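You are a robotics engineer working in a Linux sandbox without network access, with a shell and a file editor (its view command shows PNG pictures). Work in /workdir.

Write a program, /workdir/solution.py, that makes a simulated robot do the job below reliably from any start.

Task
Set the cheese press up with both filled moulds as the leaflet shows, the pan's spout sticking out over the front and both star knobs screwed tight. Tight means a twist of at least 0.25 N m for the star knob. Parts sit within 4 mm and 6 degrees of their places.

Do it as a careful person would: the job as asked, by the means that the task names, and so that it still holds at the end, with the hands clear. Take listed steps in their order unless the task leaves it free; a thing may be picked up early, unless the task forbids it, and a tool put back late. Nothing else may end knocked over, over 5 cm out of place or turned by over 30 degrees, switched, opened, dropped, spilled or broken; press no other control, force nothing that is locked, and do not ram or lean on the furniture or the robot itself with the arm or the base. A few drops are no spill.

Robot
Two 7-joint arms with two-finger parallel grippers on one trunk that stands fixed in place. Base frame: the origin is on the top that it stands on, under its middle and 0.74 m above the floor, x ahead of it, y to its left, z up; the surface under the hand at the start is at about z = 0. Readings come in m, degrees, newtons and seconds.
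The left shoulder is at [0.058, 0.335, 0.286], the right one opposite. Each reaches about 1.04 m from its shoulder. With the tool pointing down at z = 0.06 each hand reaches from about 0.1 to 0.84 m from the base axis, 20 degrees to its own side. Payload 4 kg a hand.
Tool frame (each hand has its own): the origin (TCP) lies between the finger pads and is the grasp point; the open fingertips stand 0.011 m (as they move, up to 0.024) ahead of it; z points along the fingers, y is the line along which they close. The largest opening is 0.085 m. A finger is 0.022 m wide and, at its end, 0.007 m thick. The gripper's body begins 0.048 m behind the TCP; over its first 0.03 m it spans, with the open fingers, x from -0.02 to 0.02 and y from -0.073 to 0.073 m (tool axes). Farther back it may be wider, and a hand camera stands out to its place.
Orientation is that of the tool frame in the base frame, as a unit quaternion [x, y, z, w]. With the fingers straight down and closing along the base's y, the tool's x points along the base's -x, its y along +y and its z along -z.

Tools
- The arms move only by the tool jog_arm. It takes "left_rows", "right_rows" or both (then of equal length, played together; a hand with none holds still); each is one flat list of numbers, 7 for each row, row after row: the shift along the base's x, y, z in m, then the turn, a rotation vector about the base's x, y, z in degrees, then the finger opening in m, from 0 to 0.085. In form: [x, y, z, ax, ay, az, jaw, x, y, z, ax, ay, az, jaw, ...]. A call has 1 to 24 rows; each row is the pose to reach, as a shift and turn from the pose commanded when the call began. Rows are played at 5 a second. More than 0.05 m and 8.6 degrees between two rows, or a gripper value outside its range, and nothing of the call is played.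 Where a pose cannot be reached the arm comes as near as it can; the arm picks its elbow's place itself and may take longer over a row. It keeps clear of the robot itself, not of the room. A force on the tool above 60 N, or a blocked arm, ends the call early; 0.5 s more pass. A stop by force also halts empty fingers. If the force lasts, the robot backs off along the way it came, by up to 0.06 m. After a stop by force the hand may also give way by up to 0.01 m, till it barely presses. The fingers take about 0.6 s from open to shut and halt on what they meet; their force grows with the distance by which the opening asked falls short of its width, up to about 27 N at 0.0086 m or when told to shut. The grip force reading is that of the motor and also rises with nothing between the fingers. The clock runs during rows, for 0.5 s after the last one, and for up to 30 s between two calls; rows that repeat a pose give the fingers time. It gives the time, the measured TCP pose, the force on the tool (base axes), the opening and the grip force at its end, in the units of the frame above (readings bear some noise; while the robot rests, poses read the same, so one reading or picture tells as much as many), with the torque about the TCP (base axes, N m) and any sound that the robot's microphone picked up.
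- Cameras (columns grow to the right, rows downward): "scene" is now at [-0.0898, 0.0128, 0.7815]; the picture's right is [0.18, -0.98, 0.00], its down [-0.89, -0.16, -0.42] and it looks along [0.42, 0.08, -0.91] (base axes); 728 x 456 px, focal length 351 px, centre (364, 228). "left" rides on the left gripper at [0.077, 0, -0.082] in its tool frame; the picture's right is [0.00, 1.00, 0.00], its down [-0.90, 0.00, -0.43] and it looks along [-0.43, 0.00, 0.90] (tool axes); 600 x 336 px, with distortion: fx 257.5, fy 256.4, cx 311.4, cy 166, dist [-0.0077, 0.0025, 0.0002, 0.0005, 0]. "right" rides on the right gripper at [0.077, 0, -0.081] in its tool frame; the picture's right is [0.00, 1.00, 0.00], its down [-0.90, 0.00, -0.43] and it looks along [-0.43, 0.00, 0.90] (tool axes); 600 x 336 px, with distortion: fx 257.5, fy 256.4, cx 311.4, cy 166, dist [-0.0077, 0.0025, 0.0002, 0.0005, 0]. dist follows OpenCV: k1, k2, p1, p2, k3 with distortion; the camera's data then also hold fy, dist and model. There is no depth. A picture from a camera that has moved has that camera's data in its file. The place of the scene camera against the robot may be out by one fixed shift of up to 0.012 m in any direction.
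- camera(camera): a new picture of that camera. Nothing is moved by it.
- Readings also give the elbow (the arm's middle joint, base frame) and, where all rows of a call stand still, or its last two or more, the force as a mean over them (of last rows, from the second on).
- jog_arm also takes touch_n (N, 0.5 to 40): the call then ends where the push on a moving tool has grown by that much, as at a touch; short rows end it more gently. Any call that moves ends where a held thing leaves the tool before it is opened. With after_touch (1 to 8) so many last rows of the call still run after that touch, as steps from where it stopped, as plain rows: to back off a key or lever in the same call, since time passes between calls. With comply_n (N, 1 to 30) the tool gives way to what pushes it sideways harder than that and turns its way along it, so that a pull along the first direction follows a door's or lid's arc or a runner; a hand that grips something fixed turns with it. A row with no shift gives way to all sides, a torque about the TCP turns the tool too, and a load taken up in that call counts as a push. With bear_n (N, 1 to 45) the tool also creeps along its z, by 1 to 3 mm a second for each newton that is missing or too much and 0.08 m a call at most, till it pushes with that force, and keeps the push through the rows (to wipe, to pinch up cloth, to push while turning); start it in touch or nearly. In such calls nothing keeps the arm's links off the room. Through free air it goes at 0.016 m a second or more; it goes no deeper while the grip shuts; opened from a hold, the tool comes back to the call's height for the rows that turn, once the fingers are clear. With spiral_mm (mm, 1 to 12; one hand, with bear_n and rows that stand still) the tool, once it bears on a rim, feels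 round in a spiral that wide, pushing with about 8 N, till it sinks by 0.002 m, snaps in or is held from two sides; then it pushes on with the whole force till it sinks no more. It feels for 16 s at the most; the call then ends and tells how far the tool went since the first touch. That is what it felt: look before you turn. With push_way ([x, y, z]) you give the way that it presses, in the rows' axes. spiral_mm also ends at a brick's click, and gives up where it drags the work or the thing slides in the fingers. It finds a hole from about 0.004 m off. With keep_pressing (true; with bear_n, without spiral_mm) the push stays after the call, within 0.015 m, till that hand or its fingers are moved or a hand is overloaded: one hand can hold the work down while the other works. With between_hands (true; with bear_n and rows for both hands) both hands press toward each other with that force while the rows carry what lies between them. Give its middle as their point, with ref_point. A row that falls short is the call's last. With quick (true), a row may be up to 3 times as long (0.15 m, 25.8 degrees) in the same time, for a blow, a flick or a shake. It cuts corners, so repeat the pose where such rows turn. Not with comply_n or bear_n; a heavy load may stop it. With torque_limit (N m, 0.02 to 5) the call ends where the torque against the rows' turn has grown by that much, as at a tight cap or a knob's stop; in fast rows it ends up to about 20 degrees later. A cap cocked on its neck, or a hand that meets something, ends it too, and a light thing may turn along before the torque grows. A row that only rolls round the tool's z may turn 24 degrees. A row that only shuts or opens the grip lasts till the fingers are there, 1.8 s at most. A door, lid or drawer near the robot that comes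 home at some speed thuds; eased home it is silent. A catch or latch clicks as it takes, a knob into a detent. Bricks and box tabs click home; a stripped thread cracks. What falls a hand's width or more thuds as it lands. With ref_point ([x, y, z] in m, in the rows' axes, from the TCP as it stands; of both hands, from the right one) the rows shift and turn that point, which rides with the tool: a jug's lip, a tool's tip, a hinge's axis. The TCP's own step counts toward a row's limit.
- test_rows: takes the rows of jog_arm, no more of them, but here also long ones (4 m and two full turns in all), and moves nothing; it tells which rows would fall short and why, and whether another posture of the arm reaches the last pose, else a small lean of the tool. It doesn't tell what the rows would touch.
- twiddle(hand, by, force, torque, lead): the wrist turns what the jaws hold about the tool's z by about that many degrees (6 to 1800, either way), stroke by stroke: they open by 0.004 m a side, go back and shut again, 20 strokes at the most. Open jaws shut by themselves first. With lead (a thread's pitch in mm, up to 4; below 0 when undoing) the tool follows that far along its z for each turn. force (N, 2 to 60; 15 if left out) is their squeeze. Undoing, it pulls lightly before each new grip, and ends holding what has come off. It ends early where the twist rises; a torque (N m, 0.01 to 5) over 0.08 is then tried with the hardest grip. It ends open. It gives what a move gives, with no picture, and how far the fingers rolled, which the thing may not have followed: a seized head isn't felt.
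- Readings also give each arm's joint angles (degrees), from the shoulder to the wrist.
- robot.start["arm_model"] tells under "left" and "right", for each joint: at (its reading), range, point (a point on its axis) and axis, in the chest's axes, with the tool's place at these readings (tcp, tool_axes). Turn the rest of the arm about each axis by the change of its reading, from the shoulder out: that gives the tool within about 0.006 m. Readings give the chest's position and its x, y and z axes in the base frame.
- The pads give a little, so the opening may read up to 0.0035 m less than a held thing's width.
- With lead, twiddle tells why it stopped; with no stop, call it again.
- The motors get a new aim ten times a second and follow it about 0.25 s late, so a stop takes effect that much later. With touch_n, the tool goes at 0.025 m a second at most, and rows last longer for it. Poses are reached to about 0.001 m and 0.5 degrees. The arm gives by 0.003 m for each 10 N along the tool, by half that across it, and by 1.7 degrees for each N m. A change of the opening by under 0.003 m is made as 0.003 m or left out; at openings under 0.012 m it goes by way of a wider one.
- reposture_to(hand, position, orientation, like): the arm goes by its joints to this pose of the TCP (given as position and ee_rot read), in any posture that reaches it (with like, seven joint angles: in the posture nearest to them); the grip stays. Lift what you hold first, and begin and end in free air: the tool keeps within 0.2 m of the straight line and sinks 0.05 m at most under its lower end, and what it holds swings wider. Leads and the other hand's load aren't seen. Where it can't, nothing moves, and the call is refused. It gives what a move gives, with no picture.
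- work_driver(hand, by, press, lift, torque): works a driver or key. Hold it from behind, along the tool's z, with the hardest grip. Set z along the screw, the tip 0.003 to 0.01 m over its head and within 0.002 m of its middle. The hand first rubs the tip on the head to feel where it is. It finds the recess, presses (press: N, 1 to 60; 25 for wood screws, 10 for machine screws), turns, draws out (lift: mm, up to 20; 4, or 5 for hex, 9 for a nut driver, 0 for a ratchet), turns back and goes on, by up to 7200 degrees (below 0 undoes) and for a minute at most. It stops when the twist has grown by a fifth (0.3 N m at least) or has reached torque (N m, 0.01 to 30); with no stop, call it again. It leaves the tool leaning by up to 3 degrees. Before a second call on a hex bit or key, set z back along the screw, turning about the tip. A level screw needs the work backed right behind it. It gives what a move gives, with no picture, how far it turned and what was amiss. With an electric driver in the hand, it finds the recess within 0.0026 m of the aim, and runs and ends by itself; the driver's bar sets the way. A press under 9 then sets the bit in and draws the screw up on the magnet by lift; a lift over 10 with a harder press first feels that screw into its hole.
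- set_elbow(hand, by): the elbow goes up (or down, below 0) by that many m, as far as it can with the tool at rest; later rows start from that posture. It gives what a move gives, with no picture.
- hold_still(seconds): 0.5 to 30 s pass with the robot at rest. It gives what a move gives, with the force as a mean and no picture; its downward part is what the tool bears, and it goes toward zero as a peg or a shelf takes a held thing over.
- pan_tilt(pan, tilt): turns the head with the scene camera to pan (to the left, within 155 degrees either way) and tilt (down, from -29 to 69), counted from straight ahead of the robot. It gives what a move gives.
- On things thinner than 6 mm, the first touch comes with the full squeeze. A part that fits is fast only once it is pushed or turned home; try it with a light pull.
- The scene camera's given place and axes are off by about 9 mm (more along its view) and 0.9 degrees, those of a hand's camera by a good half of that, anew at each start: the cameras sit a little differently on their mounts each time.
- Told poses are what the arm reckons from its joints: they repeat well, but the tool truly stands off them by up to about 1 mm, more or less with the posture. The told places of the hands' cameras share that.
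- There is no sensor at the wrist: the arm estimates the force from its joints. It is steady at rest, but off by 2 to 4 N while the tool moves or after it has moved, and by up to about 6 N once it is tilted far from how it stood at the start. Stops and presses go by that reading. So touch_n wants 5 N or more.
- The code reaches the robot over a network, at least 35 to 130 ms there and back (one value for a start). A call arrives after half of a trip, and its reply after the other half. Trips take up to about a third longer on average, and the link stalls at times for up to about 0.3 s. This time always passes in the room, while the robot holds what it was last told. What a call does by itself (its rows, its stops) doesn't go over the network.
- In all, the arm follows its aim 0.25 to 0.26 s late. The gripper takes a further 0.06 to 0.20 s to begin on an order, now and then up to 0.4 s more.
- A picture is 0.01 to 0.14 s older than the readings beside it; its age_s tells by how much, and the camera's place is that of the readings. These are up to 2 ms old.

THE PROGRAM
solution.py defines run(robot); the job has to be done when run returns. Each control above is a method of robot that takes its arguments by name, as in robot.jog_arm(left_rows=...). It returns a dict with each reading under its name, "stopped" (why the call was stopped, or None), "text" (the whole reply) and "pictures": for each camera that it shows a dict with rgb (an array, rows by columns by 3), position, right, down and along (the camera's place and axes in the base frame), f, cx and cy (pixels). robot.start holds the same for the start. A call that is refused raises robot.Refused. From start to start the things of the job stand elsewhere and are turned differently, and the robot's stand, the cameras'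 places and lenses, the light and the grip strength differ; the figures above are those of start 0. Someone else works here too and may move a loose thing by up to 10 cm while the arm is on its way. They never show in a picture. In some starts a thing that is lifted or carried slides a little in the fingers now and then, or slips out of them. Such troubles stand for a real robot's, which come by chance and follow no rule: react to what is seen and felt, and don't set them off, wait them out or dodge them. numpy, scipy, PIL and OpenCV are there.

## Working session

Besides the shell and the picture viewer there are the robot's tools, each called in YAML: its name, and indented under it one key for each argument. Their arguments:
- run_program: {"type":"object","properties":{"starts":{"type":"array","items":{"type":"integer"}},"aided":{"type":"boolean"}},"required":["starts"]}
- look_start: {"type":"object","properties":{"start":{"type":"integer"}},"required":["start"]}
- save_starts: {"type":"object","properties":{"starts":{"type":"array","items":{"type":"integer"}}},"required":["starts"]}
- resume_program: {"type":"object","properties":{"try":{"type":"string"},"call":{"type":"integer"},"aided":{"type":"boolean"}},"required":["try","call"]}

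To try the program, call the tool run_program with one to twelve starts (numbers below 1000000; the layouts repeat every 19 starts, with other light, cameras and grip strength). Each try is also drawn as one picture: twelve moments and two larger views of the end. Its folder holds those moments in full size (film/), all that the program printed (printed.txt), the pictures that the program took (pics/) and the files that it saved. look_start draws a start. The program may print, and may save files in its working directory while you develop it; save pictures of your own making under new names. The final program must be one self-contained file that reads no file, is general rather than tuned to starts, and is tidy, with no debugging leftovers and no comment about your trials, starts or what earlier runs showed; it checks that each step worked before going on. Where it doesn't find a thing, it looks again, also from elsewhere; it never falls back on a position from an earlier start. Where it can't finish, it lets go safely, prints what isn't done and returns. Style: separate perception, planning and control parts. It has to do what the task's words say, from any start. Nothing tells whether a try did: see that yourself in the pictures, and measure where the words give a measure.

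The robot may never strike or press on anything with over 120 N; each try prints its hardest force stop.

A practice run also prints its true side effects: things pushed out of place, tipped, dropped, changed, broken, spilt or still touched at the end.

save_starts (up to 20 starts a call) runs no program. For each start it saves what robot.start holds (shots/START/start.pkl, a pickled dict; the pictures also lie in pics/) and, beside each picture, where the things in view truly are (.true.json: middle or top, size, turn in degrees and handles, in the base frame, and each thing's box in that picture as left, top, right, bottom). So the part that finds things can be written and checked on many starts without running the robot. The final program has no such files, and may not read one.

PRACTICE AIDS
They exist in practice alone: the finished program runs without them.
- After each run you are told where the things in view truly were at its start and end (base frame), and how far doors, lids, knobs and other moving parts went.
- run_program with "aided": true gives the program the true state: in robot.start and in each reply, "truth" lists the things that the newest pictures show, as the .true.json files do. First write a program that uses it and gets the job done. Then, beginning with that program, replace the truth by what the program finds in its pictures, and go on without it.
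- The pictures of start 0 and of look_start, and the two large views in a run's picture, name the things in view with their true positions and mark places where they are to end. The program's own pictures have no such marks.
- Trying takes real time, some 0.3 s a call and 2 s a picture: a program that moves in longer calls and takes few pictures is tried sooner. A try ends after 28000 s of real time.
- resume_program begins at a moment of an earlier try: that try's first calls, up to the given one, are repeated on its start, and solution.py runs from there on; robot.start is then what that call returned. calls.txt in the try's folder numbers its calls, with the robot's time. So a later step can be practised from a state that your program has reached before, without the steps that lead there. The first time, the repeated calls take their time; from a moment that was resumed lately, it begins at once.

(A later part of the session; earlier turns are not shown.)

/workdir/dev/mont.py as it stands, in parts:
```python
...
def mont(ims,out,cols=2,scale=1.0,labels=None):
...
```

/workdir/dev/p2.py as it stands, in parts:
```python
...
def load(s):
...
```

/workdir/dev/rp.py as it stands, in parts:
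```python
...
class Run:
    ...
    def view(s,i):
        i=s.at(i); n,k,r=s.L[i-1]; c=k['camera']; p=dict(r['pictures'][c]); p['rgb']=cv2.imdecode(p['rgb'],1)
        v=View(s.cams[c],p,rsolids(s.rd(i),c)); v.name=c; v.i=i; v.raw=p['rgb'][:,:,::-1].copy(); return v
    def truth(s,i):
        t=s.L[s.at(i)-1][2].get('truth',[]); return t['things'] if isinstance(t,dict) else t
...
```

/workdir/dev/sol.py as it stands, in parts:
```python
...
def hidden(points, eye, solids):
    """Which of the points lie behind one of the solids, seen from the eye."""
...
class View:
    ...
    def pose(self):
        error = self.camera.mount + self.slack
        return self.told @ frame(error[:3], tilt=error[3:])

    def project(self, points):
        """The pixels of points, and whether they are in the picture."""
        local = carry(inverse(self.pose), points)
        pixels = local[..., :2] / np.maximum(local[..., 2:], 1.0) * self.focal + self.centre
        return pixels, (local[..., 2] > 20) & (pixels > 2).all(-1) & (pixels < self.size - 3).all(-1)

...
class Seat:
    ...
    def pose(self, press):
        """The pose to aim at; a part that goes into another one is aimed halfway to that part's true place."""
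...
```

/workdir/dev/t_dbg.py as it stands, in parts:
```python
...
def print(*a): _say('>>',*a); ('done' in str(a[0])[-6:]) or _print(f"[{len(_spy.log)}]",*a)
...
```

View /workdir/v/a.png

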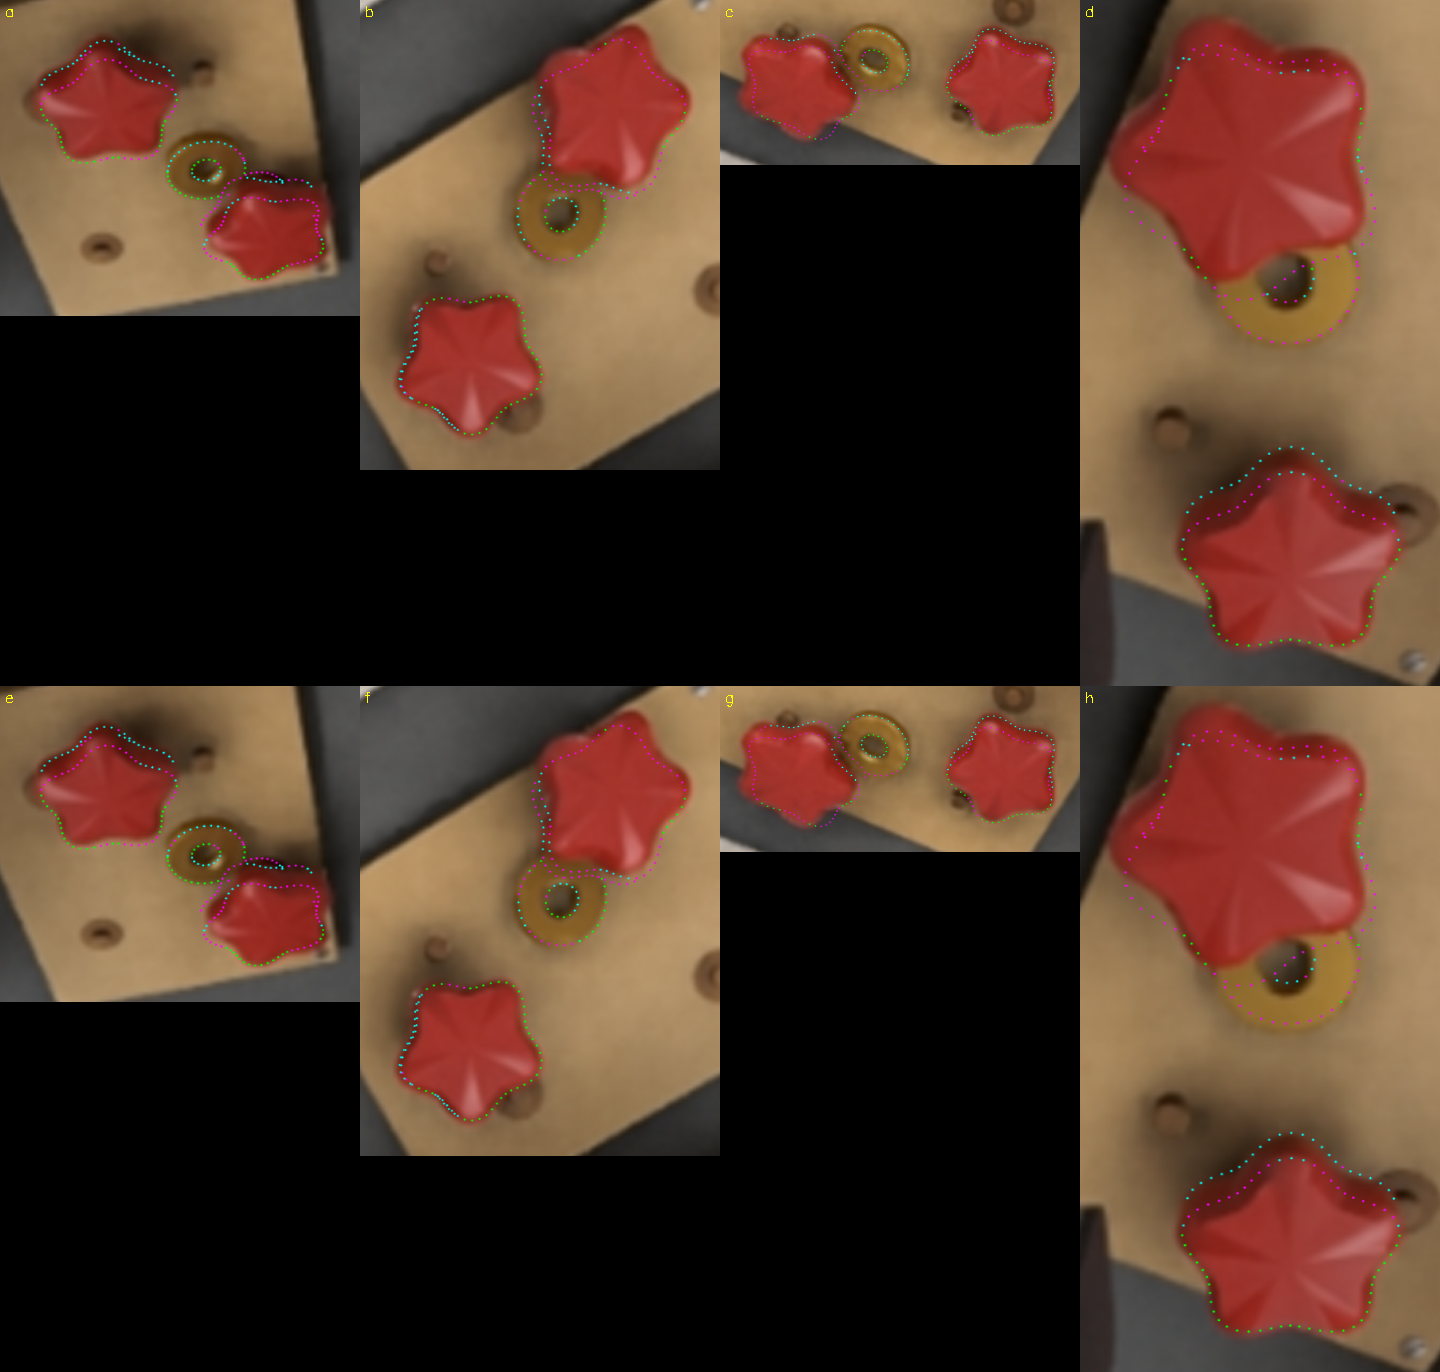

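```bash
cd /workdir/dev && cat ../runs/018_start37/printed.txt | cut -c1-120; grep -n "hunted\|plan star" ../runs/018_start37/trace.txt | cut -c1-150 | tail -14; cat ../runs/018_start30/printed.txt | cut -c1-120;  grep -n "hunted" ../runs/018_start30/trace.txt | cut -c1-150 | tail -9 | head -3; cat ../runs/018_start46/printed.txt | cut -c1-120; cat ../src/a_geometry.py | sed -n 118,231p
```

```text
[189] cheese mould: INJECTED at [ 396. -133.   79.] row 13/27
[322] follower: INJECTED at [163.  19. 117.] row 5/13
[407] follower: INJECTED at [ 245. -201.   44.] row 9/30
[491] beam: INJECTED at [517. 234.  51.] row 10/29
[668] star knob: INJECTED at [ 368. -143.  147.] row 13/19
[751] star knob: there is no way to take it
[767] star knob: there is no way to take it
[784] star knob: there is no way to take it
[800] star knob: there is no way to take it
[817] star knob: there is no way to take it
[834] star knob: there is no way to take it
[851] star knob: there is no way to take it
[868] star knob: there is no way to take it
[868] Giving up: the star knob was tried too often
[873] Not done: star knob
cpu 320 calls 873
39:[207]  hunted cheese mould (413.6,-161.8,4.8) y0.1 t7.3 err[-1.2  0.7 -0.5] tilt 7.3/7
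66:[342]  hunted follower (161.2,17.8,0.0) y0.0 t0.0 err[-0.8  0.8  0. ] tilt 0.0/0
83:[425]  hunted follower (271.4,-261.0,0.0) y0.0 t0.0 err[-0.6  1.   0. ] tilt 0.0/0
100:[509]  hunted beam (571.5,277.8,0.0) y81.1 t0.0 err[-0.5  0.8  0. ] tilt 0.0/0
129:[642] plan star knob (492.9,-133.1,8.0) y-19.5 t0.0 right lean 0 to (314.4,-89.7,147.0) y-0.1 t0.0 open 60 cost 0.17 t 778.3
136:[686]  hunted star knob (415.0,-155.6,9.4) y31.6 t52.0 err[0.2 2.  0.1] tilt 52.0/55
137:[686] plan star knob (512.8,-46.3,8.0) y5.4 t0.0 right lean 0 to (314.4,-89.7,147.0) y29.9 t0.0 open 60 cost 0.2 t 831.5
158:[767]  hunted star knob (415.3,-156.1,11.7) y31.5 t51.9 err[0.8 1.8 2.4] tilt 51.9/55
161:[784]  hunted star knob (415.1,-156.0,11.1) y103.6 t52.3 err[0.4 1.8 1.6] tilt 52.3/55
164:[800]  hunted star knob (415.2,-155.6,10.9) y103.3 t51.8 err[0.4 2.1 1.5] tilt 51.8/55
167:[817]  hunted star knob (415.1,-155.7,11.1) y103.1 t52.0 err[0.4 2.  1.7] tilt 52.0/55
170:[834]  hunted star knob (415.2,-155.9,11.0) y102.7 t52.3 err[0.5 1.9 1.5] tilt 52.3/55
173:[851]  hunted star knob (415.2,-156.0,11.2) y103.9 t51.7 err[0.5 1.7 1.9] tilt 51.7/55
176:[868]  hunted star knob (414.9,-155.8,11.0) y103.7 t52.1 err[0.4 2.1 1.6] tilt 52.1/55
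[99] whey pan: INJECTED at [309. 100. 170.] row 21/30
[327] follower: INJECTED at [ 443. -124.   50.] row 8/25
[457] beam: INJECTED at [453. 153.  51.] row 12/28
[544] washer: INJECTED at [ 354. -215.  123.] row 18/29
[627] washer: INJECTED at [160. -25.  54.] row 8/28
[711] star knob: INJECTED at [ 396. -174.   58.] row 11/25
[804] star knob: there is no way to take it
[820] star knob: there is no way to take it
[837] star knob: there is no way to take it
[854] star knob: there is no way to take it
[871] star knob: there is no way to take it
[888] star knob: there is no way to take it
[905] star knob: there is no way to take it
[922] star knob: there is no way to take it
[922] Giving up: the star knob was tried too often
[926] Not done: star knob
cpu 172 calls 926
126:[647]  hunted washer (142.0,-70.5,0.0) y0.0 t0.0 err[-1.  -0.5  0. ] tilt 0.0/0
143:[729]  hunted star knob (390.3,-160.9,9.8) y40.7 t53.5 err[ 0.6 -0.3  1.1] tilt 53.5/55
166:[820]  hunted star knob (390.7,-160.8,10.3) y112.5 t52.6 err[ 1.  -0.4  1.8] tilt 52.6/55
[146] draining grid: INJECTED at [473.  26.  48.] row 8/25
[260] cheese mould: it is not where it was
[337] follower: INJECTED at [ 438. -354.   51.] row 5/24
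[457] beam: INJECTED at [438. -26.  51.] row 14/29
[498] beam: the beam slipped out of the right hand
[698] beam: the right hand found 22 mm instead of the beam
[878] beam: there is no way to take it
[1057] Giving up: a beam is nowhere to be seen
[1057] Not done: beam, washer, washer, star knob, star knob
cpu 500 calls 1057

def at_height(points, z):
    return np.column_stack([points, np.full(len(points), z, float)])


@dataclass
class Solid:
    """A box, or a cylinder or tube along the z axis of its pose."""

    pose: np.ndarray
    half: np.ndarray
    round: bool = False
    bore: float = 0.0

    def moved(self, pose):
        return Solid(pose @ self.pose, self.half, self.round, self.bore)

    def grown(self, by):
        return Solid(self.pose, np.maximum(self.half + by, 0.1), self.round, self.bore and self.bore - by)

    def holds(self, points):
        points = carry(inverse(self.pose), points)
        radius = length(points[..., :2])
        return (np.abs(points) < self.half).all(-1) & ((radius < self.half[0]) & (radius >= self.bore) | (not self.round))

    def span(self, start, way):
        """For the rays start + t * way: t where they first enter and where they leave (less, if they miss)."""
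        start = (start - self.pose[:3, 3]) @ self.pose[:3, :3]
        way = way @ self.pose[:3, :3]
        way = np.where(np.abs(way) < 1e-7, 1e-7, way)
        one, other = (-self.half - start) / way, (self.half - start) / way
        enter, leave = np.minimum(one, other).max(-1), np.maximum(one, other).min(-1)
        if self.round:
            inside, outside = _within_radius(start[..., :2], way[..., :2], self.half[0])
            enter, leave = np.maximum(enter, inside), np.minimum(leave, outside)
        if self.bore:
            inside, outside = _within_radius(start[..., :2], way[..., :2], self.bore)
            enter = np.where((inside <= enter) & (enter < outside), outside, enter)
        return enter, leave

    def skin(self, spacing):
        """Points all over the surface."""
        steps = [np.linspace(-1, 1, int(np.ceil(2 * half / spacing)) + 1) for half in self.half]
        points = lattice(*steps).reshape(-1, 3)
        points = points[np.abs(points).max(1) > 0.999]
        if self.round:
            points[:, :2] = unit(points[:, :2]) * np.abs(points[:, :2]).max(1, keepdims=True)
        return carry(self.pose, points * self.half)


def _within_radius(start, way, radius):
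    a, b = (way**2).sum(-1), (way * start).sum(-1)
    root = np.sqrt(np.maximum(b * b - a * ((start**2).sum(-1) - radius**2), 0))
    return (-b - root) / a, (root - b) / a


def box(x, y, z):
    limits = np.sort(np.array([x, y, z], float))
    return Solid(frame(limits.mean(1)), np.diff(limits)[:, 0] / 2)


def cylinder(radius, z, centre=(0, 0), bore=0.0):
    return Solid(frame((*centre, np.mean(z))), np.array([radius, radius, abs(z[1] - z[0]) / 2]), True, bore)


def rod(radius, start, end):
    way = np.subtract(end, start)
    pose = frame(np.add(start, end) / 2, tilt=tilt_from(UP, way))
    return Solid(pose, np.array([radius, radius, length(way) / 2 + radius / 2]), True)


def within(points, solids):
    """Which of the points lie in one of the solids."""
    return np.any([solid.holds(points) for solid in solids], axis=0)


def hidden(points, eye, solids):
    """Which of the points lie behind one of the solids, seen from the eye."""
    ways = points - eye
    result = np.zeros(points.shape[:-1], bool)
    for solid in solids:
        enter, leave = solid.span(eye, ways)
        result |= (enter < leave) & (enter < 1) & (leave > 0)
    return result


class Relief:
    """The height of whatever stands on the table, seen from above."""

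    CELL, CORNER, CELLS = 2.0, np.array([-200.0, -1000.0]), np.array([600, 1000])

    def __init__(self, solids):
        self.heights = np.zeros(self.CELLS, np.float32)
        self._widened = {}
        for solid in solids:
            extent = np.abs(solid.pose[:2, :3]) @ solid.half
            low, high = self._cells(solid.pose[:2, 3] - extent), self._cells(solid.pose[:2, 3] + extent) + 1
            xs, ys = (self.CORNER[i] + self.CELL * np.arange(low[i], high[i]) for i in (0, 1))
            enter, leave = solid.span(lattice(xs, ys, [2000.0])[:, :, 0], -UP)
            patch = self.heights[low[0] : high[0], low[1] : high[1]]
            np.maximum(patch, np.where(enter < leave, 2000 - enter, 0), out=patch, casting="unsafe")

    def _cells(self, points):
        return np.clip(np.rint((points[..., :2] - self.CORNER) / self.CELL).astype(int), 0, self.CELLS - 1)

    def under(self, points, margin=0):
        """The greatest height within `margin` of each point."""
        if margin not in self._widened:
            width = 2 * round(margin / self.CELL) + 1
            self._widened[margin] = cv2.dilate(self.heights, cv2.getStructuringElement(cv2.MORPH_ELLIPSE, (width, width)))
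        cells = self._cells(points)
        return self._widened[margin][cells[..., 0], cells[..., 1]]
```

```bash
cd /workdir/dev && sed -n 108,140p ../runs/018_start37/trace.txt | cut -c1-170; python - <<'E'
from rp import *
R=Run('018_start37',False); last=None
for i in R.pics:
    if i>520:
        w=sorted((np.round(np.array(x['centre'])*1000).astype(int).tolist(),x['tilt']) for x in R.truth(i) if 'washer' in x['name'])
        if w!=last and R.L[i-1][1]['camera']=='scene': print(i,w); last=w
E
ls ../runs/018_start37/film
```

```text
[545]  lower left 0.1 [-0.2 -0.1] [ 0.4 -0.4 -2.9]
[556]  confirm beam True (314.3,50.6,119.0) y89.7 t0.0 ['0.95/143', '0.89/161', '0.82/181'] err[-0.7  0.6  0. ] tilt 0.0/0
[556] >> beam: done
[556] plan washer (459.8,77.0,0.0) y0.0 t0.0 right lean 0 to (314.4,-89.7,141.0) y-0.1 t0.0 open 42 cost 0.0 t 676.7
[567]  confirm washer True (459.7,77.0,0.0) y0.0 t0.0 ['0.85/35'] err[-0.3  0.   0. ] tilt 0.0/0
[572]  confirm washer True (459.7,76.8,0.0) y0.0 t0.0 ['0.83/35'] err[-0.3 -0.2  0. ] tilt 0.0/0
[576]  lower left -0.5 [0.4 0.4] [-0.4  0.8 -0.5]
[577]  take 29.6 [ 30.4  56.8 -29.1  77.8  30.5  53.2 -21.7]
[584]  held True (313.9,-90.5,172.6) y0.0 t0.1 ['0.64/24', '0.37/7'] err[-1.1 -0.4  0.6] tilt 0.1/0 slack [-0.1  0.4  0.1]
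[588]  lower left 0.5 [-0.1 -0.4] [ 0.6  1.2 -0.5]
[599]  confirm washer True (314.6,-88.9,141.0) y0.1 t0.0 ['0.84/32', '0.46/34', '0.43/29'] err[-0.4  1.1  0. ] tilt 0.0/0
[599] >> washer: done
[599] plan washer (200.0,-72.5,0.0) y0.0 t0.0 left lean 0 to (314.7,190.3,141.0) y44.9 t0.0 open 42 cost 0.62 t 727.8
[609]  confirm washer True (200.1,-72.2,0.0) y0.0 t0.0 ['0.85/37'] err[-0.9  0.8  0. ] tilt 0.0/0
[613]  confirm washer True (200.5,-72.4,0.0) y0.0 t0.0 ['0.82/37'] err[-0.5  0.6  0. ] tilt 0.0/0
[619]  lower left -0.9 [ 0.3 -0. ] [-1.  -0.1 -0.2]
[620]  take 29.9 [ 41.9  49.9 -43.9 109.2  50.8  42.7  49.2]
[627]  held True (315.0,191.9,172.0) y44.7 t0.5 ['0.79/25', '0.64/11'] err[-0.   0.9  0. ] tilt 0.5/1 slack [0.1 0.1 0.4]
[631]  lower left -0.6 [0.1 0.1] [-0.8  0.2  0.3]
[642]  confirm washer True (314.5,190.3,141.0) y44.3 t0.0 ['0.71/32', '0.31/33', '0.74/32'] err[-0.5  0.3  0. ] tilt 0.0/0
[642] >> washer: done
[642] plan star knob (492.9,-133.1,8.0) y-19.5 t0.0 right lean 0 to (314.4,-89.7,147.0) y-0.1 t0.0 open 60 cost 0.17 t 778.3
[653]  confirm star knob True (492.7,-132.1,8.0) y-19.2 t0.0 ['0.75/54'] err[0.7 1.9 0. ] tilt 0.0/0
[658]  confirm star knob True (493.0,-132.0,8.0) y-19.5 t0.0 ['0.72/54'] err[1. 2. 0.] tilt 0.0/0
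[664]  lower left 0.2 [-0.1 -0.4] [-1.5  0.5  0.7]
[665]  take 46.1 [  7.8  45.8 -26.5  99.3  28.8  42.2  57.6]
[668] >> star knob: INJECTED at [ 368. -143.  147.] row 13/19
[686]  find star knob (415.0,-155.6,9.4) y31.6 t52.0
[686]  hunted star knob (415.0,-155.6,9.4) y31.6 t52.0 err[0.2 2.  0.1] tilt 52.0/55
[686] plan star knob (512.8,-46.3,8.0) y5.4 t0.0 right lean 0 to (314.4,-89.7,147.0) y29.9 t0.0 open 60 cost 0.2 t 831.5
[694]  confirm star knob True (512.4,-44.8,8.0) y5.1 t0.0 ['0.73/54'] err[0.4 1.2 0. ] tilt 0.0/0
[698]  confirm star knob True (512.6,-45.0,8.0) y5.1 t0.0 ['0.72/54'] err[0.6 1.  0. ] tilt 0.0/0
[703]  lower left -0.8 [ 0.9 -0.1] [ 0.1 -0.2  0.2]
525 [([201, -73, 3], 0), ([460, 77, 3], 0)]
584 [([201, -73, 3], 0), ([315, -90, 175], 0)]
599 [([201, -73, 3], 0), ([315, -90, 144], 0)]
627 [([315, -90, 144], 0), ([315, 191, 175], 1)]
642 [([315, -90, 144], 0), ([315, 190, 144], 0)]
751 [([315, -91, 144], 0)]
00_0s.png
01_95s.png
02_224s.png
03_455s.png
04_567s.png
05_714s.png
06_816s.png
07_960s.png
08_1098s.png
09_1233s.png
10_1321s.png
11_1415s.png
```

```bash
cd /workdir/dev && python - <<'E'
from rp import *
R=Run('018_start37',False); ims=[];lab=[]
for i in R.pics:
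    if 630<i<770:
        v=R.view(i); p=np.array([315,190,144.]); px,sh=v.project(p)
        w=sorted((np.round(np.array(x['centre'])*1000).astype(int).tolist(),x['tilt']) for x in R.truth(i) if 'washer' in x['name'])
        print(i,v.name,w)
        if sh and not hidden(p[None],v.pose[:3,3],v.robot_solids)[0]:
            ims.append(cv2.resize(cv2.getRectSubPix(v.raw,(70,70),tuple(map(float,px))),(175,175))); lab.append(f'{i} {v.name}')
mont(ims,'/workdir/v/a.png',8,1,lab)
for j in range(636,752):
    n,k,r=R.L[j]
    if isinstance(r,dict) and (r.get('stopped') or r.get('heard')): print(j+1,n,r.get('stopped'),r.get('heard'))
E
```

```text
635 left [([315, -90, 144], 0), ([315, 190, 144], 0)]
640 left [([315, -90, 144], 0), ([315, 190, 144], 0)]
642 scene [([315, -90, 144], 0), ([315, 190, 144], 0)]
653 right [([315, -90, 144], 0), ([315, 190, 144], 0)]
658 right [([315, -90, 144], 0), ([315, 190, 144], 0)]
660 scene [([315, -90, 144], 0), ([315, 190, 144], 0)]
671 scene [([315, -90, 144], 0), ([315, 190, 144], 0)]
676 right [([315, -90, 144], 0), ([315, 190, 144], 0)]
680 right [([315, -90, 144], 0), ([315, 190, 144], 0)]
684 right [([315, -90, 144], 0), ([315, 190, 144], 0)]
686 scene [([315, -90, 144], 0), ([315, 190, 144], 0)]
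694 right [([315, -90, 144], 0), ([315, 190, 144], 0)]
698 right [([315, -90, 144], 0), ([315, 190, 144], 0)]
700 scene [([315, -90, 144], 0), ([315, 190, 144], 0)]
708 right [([315, -90, 144], 0), ([315, 190, 144], 0)]
710 scene [([315, -90, 144], 0), ([315, 190, 144], 0)]
715 left [([315, -90, 144], 0), ([315, 190, 144], 0)]
744 right [([-66, 2170, -725], 90), ([315, -91, 144], 0)]
749 right [([-66, 2170, -725], 90), ([315, -91, 144], 0)]
751 scene [([315, -91, 144], 0)]
753 scene [([315, -91, 144], 0)]
757 right [([315, -91, 144], 0)]
761 right [([315, -91, 144], 0)]
765 right [([315, -91, 144], 0)]
767 scene [([315, -91, 144], 0)]
717 jog_arm stopped in row 2 (right hand): the force on the tool changed by as much as was asked; the commanded pose now lies on the row's line, as far along as the tool got None
720 jog_arm stopped in row 4 (right hand): the force on the tool changed by as much as was asked; the commanded pose now lies on the row's line, as far along as the tool got None
738 twiddle the twist at the wrist rose to the torque asked for thud, thud, thud
741 twiddle the twist at the wrist rose to the torque asked for None
```

View /workdir/v/a.png

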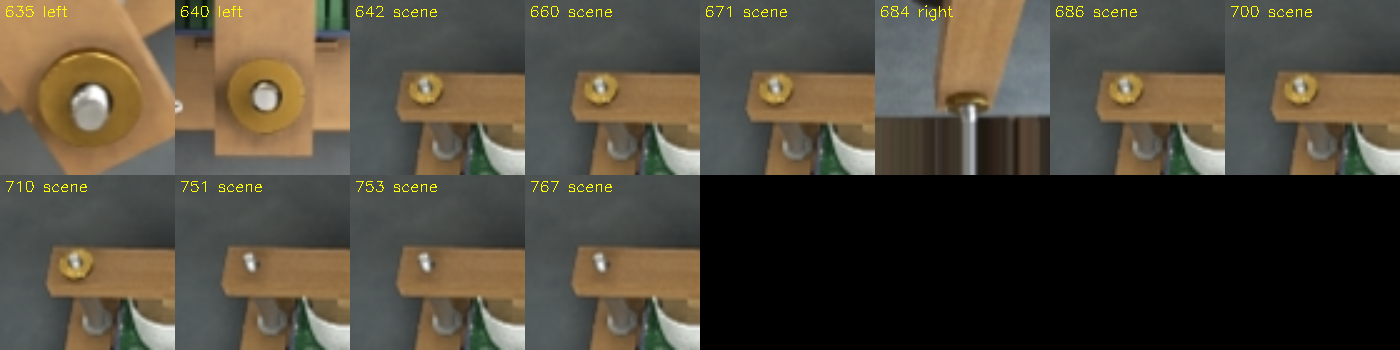

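```bash
cd /workdir/dev && python - <<'E'
from rp import *
for d in sorted(glob.glob('/workdir/runs/01[78]*')):
    L=pickle.load(open(d+'/log.pkl','rb'))
    tw=[j for j,(n,k,r) in enumerate(L) if n=='twiddle' and isinstance(r,dict)]
    if not tw: continue
    first=next((j for j in tw if 'torque asked' in (L[j][2]['stopped'] or '')),None)
    def tr(js):
        for j in js:
            n,k,r=L[j]
            if n=='camera' and k['camera']=='scene' and r.get('truth'):
                t=r['truth']; t=t['things'] if isinstance(t,dict) else t
                return sorted((x['name'][6:10],*np.round(np.array(x['centre'])*1000).astype(int).tolist(),x['yaw']) for x in t if x['name'] in('thick washer','press beam'))
    print(os.path.basename(d),[(round(L[j][2]['fingers rolled']),L[j][2].get('heard','')) if L[j][2].get('heard') else round(L[j][2]['fingers rolled']) for j in tw])
    if first: print('    ',tr(range(first,0,-1)),'\n    ',tr(range(first,len(L))))
L=pickle.load(open('/workdir/runs/018_start37/log.pkl','rb'))
for j in range(722,742):
    n,k,r=L[j]
    if n=='twiddle': print(j+1,np.array(r['right_position'])*1000,r['right_ft_force'],r['right_moment'],r['time_s'])
E
```

```text
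017_start24 [720, 720, 490, 1, 720, 720, 161, 257, 1]
     [('beam', 315, -51, 130, -90.0), ('wash', 316, -190, 144, 77.0), ('wash', 316, 89, 144, -167.0)] 
     [('beam', 315, -51, 130, -90.0), ('wash', 314, 91, 144, -176.0), ('wash', 316, -190, 144, 77.0)]
017_start25 [720, 720, 461, 0, 720, 720, 484, 0]
     [('beam', 315, 251, 130, -90.0), ('wash', 314, 390, 144, 26.0), ('wash', 315, 111, 144, 128.0)] 
     [('beam', 315, 251, 130, -90.0), ('wash', 315, 111, 144, 128.0), ('wash', 315, 390, 144, 26.0)]
017_start26 [720, 720, 496, 0, 720, 720, 509, 1]
     [('beam', 315, 49, 130, 90.0), ('wash', 315, -89, 144, 132.0), ('wash', 315, 189, 144, -33.0)] 
     [('beam', 315, 49, 130, 90.0), ('wash', 315, -89, 144, 132.0), ('wash', 315, 189, 144, -33.0)]
017_start28 [720, 720, 471, 0, 720, 720, 502, 0]
     [('beam', 265, 199, 130, 90.0), ('wash', 265, 60, 144, 96.0), ('wash', 266, 339, 144, -32.0)] 
     [('beam', 265, 199, 130, 90.0), ('wash', 266, 60, 144, 95.0), ('wash', 266, 339, 144, -32.0)]
017_start29 [720, 720, 484, 30, 1, 0, 720, 720, 502, 1]
     [('beam', 315, -150, 130, -90.0), ('wash', 315, -289, 144, -125.0), ('wash', 316, -10, 144, 63.0)] 
     [('beam', 315, -150, 130, -90.0), ('wash', 315, -289, 144, -125.0), ('wash', 316, -10, 144, 63.0)]
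017_start31 [720, 720, 457, 1, 720, 720, 481, 0]
     [('beam', 316, 151, 130, 90.0), ('wash', 314, 289, 144, 69.0), ('wash', 316, 10, 144, 61.0)] 
     [('beam', 316, 151, 130, 90.0), ('wash', 314, 289, 144, 69.0), ('wash', 316, 10, 144, 61.0)]
018_start30 [720, 720, 468, 19]
     [('beam', 315, 50, 130, 90.0), ('wash', 314, -91, 144, -111.0), ('wash', 315, 190, 144, 62.0)] 
     [('beam', 315, 50, 130, 90.0), ('wash', 314, -91, 144, -111.0), ('wash', 315, 190, 144, 62.0)]
018_start33 [720, 720, 472, 30, 1, 1, 720, 720, 481, 0]
     [('beam', 315, 251, 130, -90.0), ('wash', 315, 110, 144, 33.0), ('wash', 315, 389, 144, -160.0)] 
     [('beam', 315, 251, 130, -90.0), ('wash', 315, 110, 144, 33.0), ('wash', 315, 389, 144, -160.0)]
018_start35 [720, 720, 483, 1, 720, 720, 475, 1]
     [('beam', 315, 249, 130, 90.0), ('wash', 314, 110, 144, 142.0), ('wash', 315, 389, 144, 1.0)] 
     [('beam', 315, 249, 130, 90.0), ('wash', 314, 110, 144, 142.0), ('wash', 315, 389, 144, 1.0)]
018_start37 [720, 720, (461, 'thud, thud, thud'), 0]
     [('beam', 315, 50, 130, -90.0), ('wash', 315, -90, 144, -112.0), ('wash', 315, 190, 144, -20.0)] 
     [('beam', 315, 50, 130, -90.0), ('wash', 315, -91, 144, -112.0)]
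730 [313.3 -90.7 184.3] [0.7, 0.8, -0.4] [-0.05, 0.13, -0.25] 959.7
735 [313.5 -90.8 182.4] [-1.1, 1.6, -1.5] [-0.12, -0.24, -0.05] 1023.7
738 [314.6 -89.3 177.3] [-0.2, 0.5, -0.9] [0.02, 0.04, -0.07] 1073.3
741 [314.1 -89.4 177.2] [0.7, 0.4, -0.9] [0.01, 0.12, 0.11] 1087.0
```

```bash
cd /workdir && sed -n 1,117p src/a_geometry.py
```

```text
"""Sets a cheese press up: pan, grid, moulds, followers, beam, washers and star knobs.

Lengths are in millimetres, angles in degrees, poses are 4x4 matrices in the base frame.
The parts of this file: geometry, models, perception, planning, control, and the job itself.
"""

import bisect
import contextlib
import functools
import itertools
from dataclasses import dataclass, field, replace

import cv2
import numpy as np
from scipy import ndimage, optimize
from scipy.spatial.transform import Rotation

# ======================================================================================
# Geometry
# ======================================================================================

UP = np.array([0.0, 0.0, 1.0])


def frame(at=(0, 0, 0), yaw=0.0, tilt=(0, 0, 0)):
    """The pose that is turned by yaw about z, then by the rotation vector tilt, and lies at `at`."""
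    cos, sin = np.cos(np.radians(yaw)), np.sin(np.radians(yaw))
    pose = np.eye(4)
    pose[:3, :3] = cv2.Rodrigues(np.radians(np.asarray(tilt, float)))[0] @ [[cos, -sin, 0], [sin, cos, 0], [0, 0, 1]]
    pose[:3, 3] = at
    return pose


def inverse(pose):
    return np.linalg.inv(pose)


def carry(pose, points):
    """Points given in the frame `pose`, in that frame's parent."""
    return np.asarray(points, float) @ pose[:3, :3].T + pose[:3, 3]


def nudged(pose, shift=(0, 0, 0), turn=(0, 0, 0)):
    """The pose shifted, and turned about its own origin, along the base's axes."""
    result = frame(tilt=turn) @ pose
    result[:3, 3] = pose[:3, 3] + shift
    return result


def raised(pose, by):
    return nudged(pose, UP * by)


def turn_between(start, end):
    """The rotation vector, in the base's axes, that turns one pose into the other."""
    return Rotation.from_matrix(end[:3, :3] @ start[:3, :3].T).as_rotvec(degrees=True)


def tilt_from(start, end):
    """The shortest rotation vector that takes one direction to another."""
    axis = np.cross(start, end)
    return unit(axis) * np.degrees(np.arctan2(length(axis), np.dot(start, end)))


def tilt_of(pose):
    return np.degrees(np.arccos(np.clip(pose[2, 2], -1, 1)))


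def yaw_of(pose):
    """The turn about z that is left when the pose's tilt is taken out."""
    return bearing(nudged(pose, turn=tilt_from(pose[:3, 2], UP))[:3, 0])


def bearing(vector):
    return np.degrees(np.arctan2(vector[..., 1], vector[..., 0]))


def wrapped(angle):
    return (angle + 180.0) % 360.0 - 180.0


def length(vectors):
    return np.linalg.norm(vectors, axis=-1)


def unit(vectors):
    return vectors / (length(vectors)[..., None] + 1e-12)


def apart(one, other):
    """The horizontal distance between two poses."""
    return length(one[:2, 3] - other[:2, 3])


def lattice(*axes):
    return np.stack(np.meshgrid(*axes, indexing="ij"), axis=-1)


def ring(radius, count, centre=(0, 0)):
    angles = np.linspace(0, 2 * np.pi, count, endpoint=False)
    return np.reshape(radius, (-1, 1)) * np.column_stack([np.cos(angles), np.sin(angles)]) + centre


def stroke(start, end, spacing):
    """Points along a straight line, without its ends."""
    count = max(1, round(length(np.subtract(end, start)) / spacing))
    return np.linspace(start, end, 2 * count + 1)[1::2]


def corners(half_x, half_y):
    """The corners of a rectangle, anticlockwise, with the first one repeated."""
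    return [(half_x, -half_y), (half_x, half_y), (-half_x, half_y), (-half_x, -half_y), (half_x, -half_y)]


def border(half_x, half_y, spacing):
    return np.vstack([stroke(a, b, spacing) for a, b in itertools.pairwise(corners(half_x, half_y))])
```

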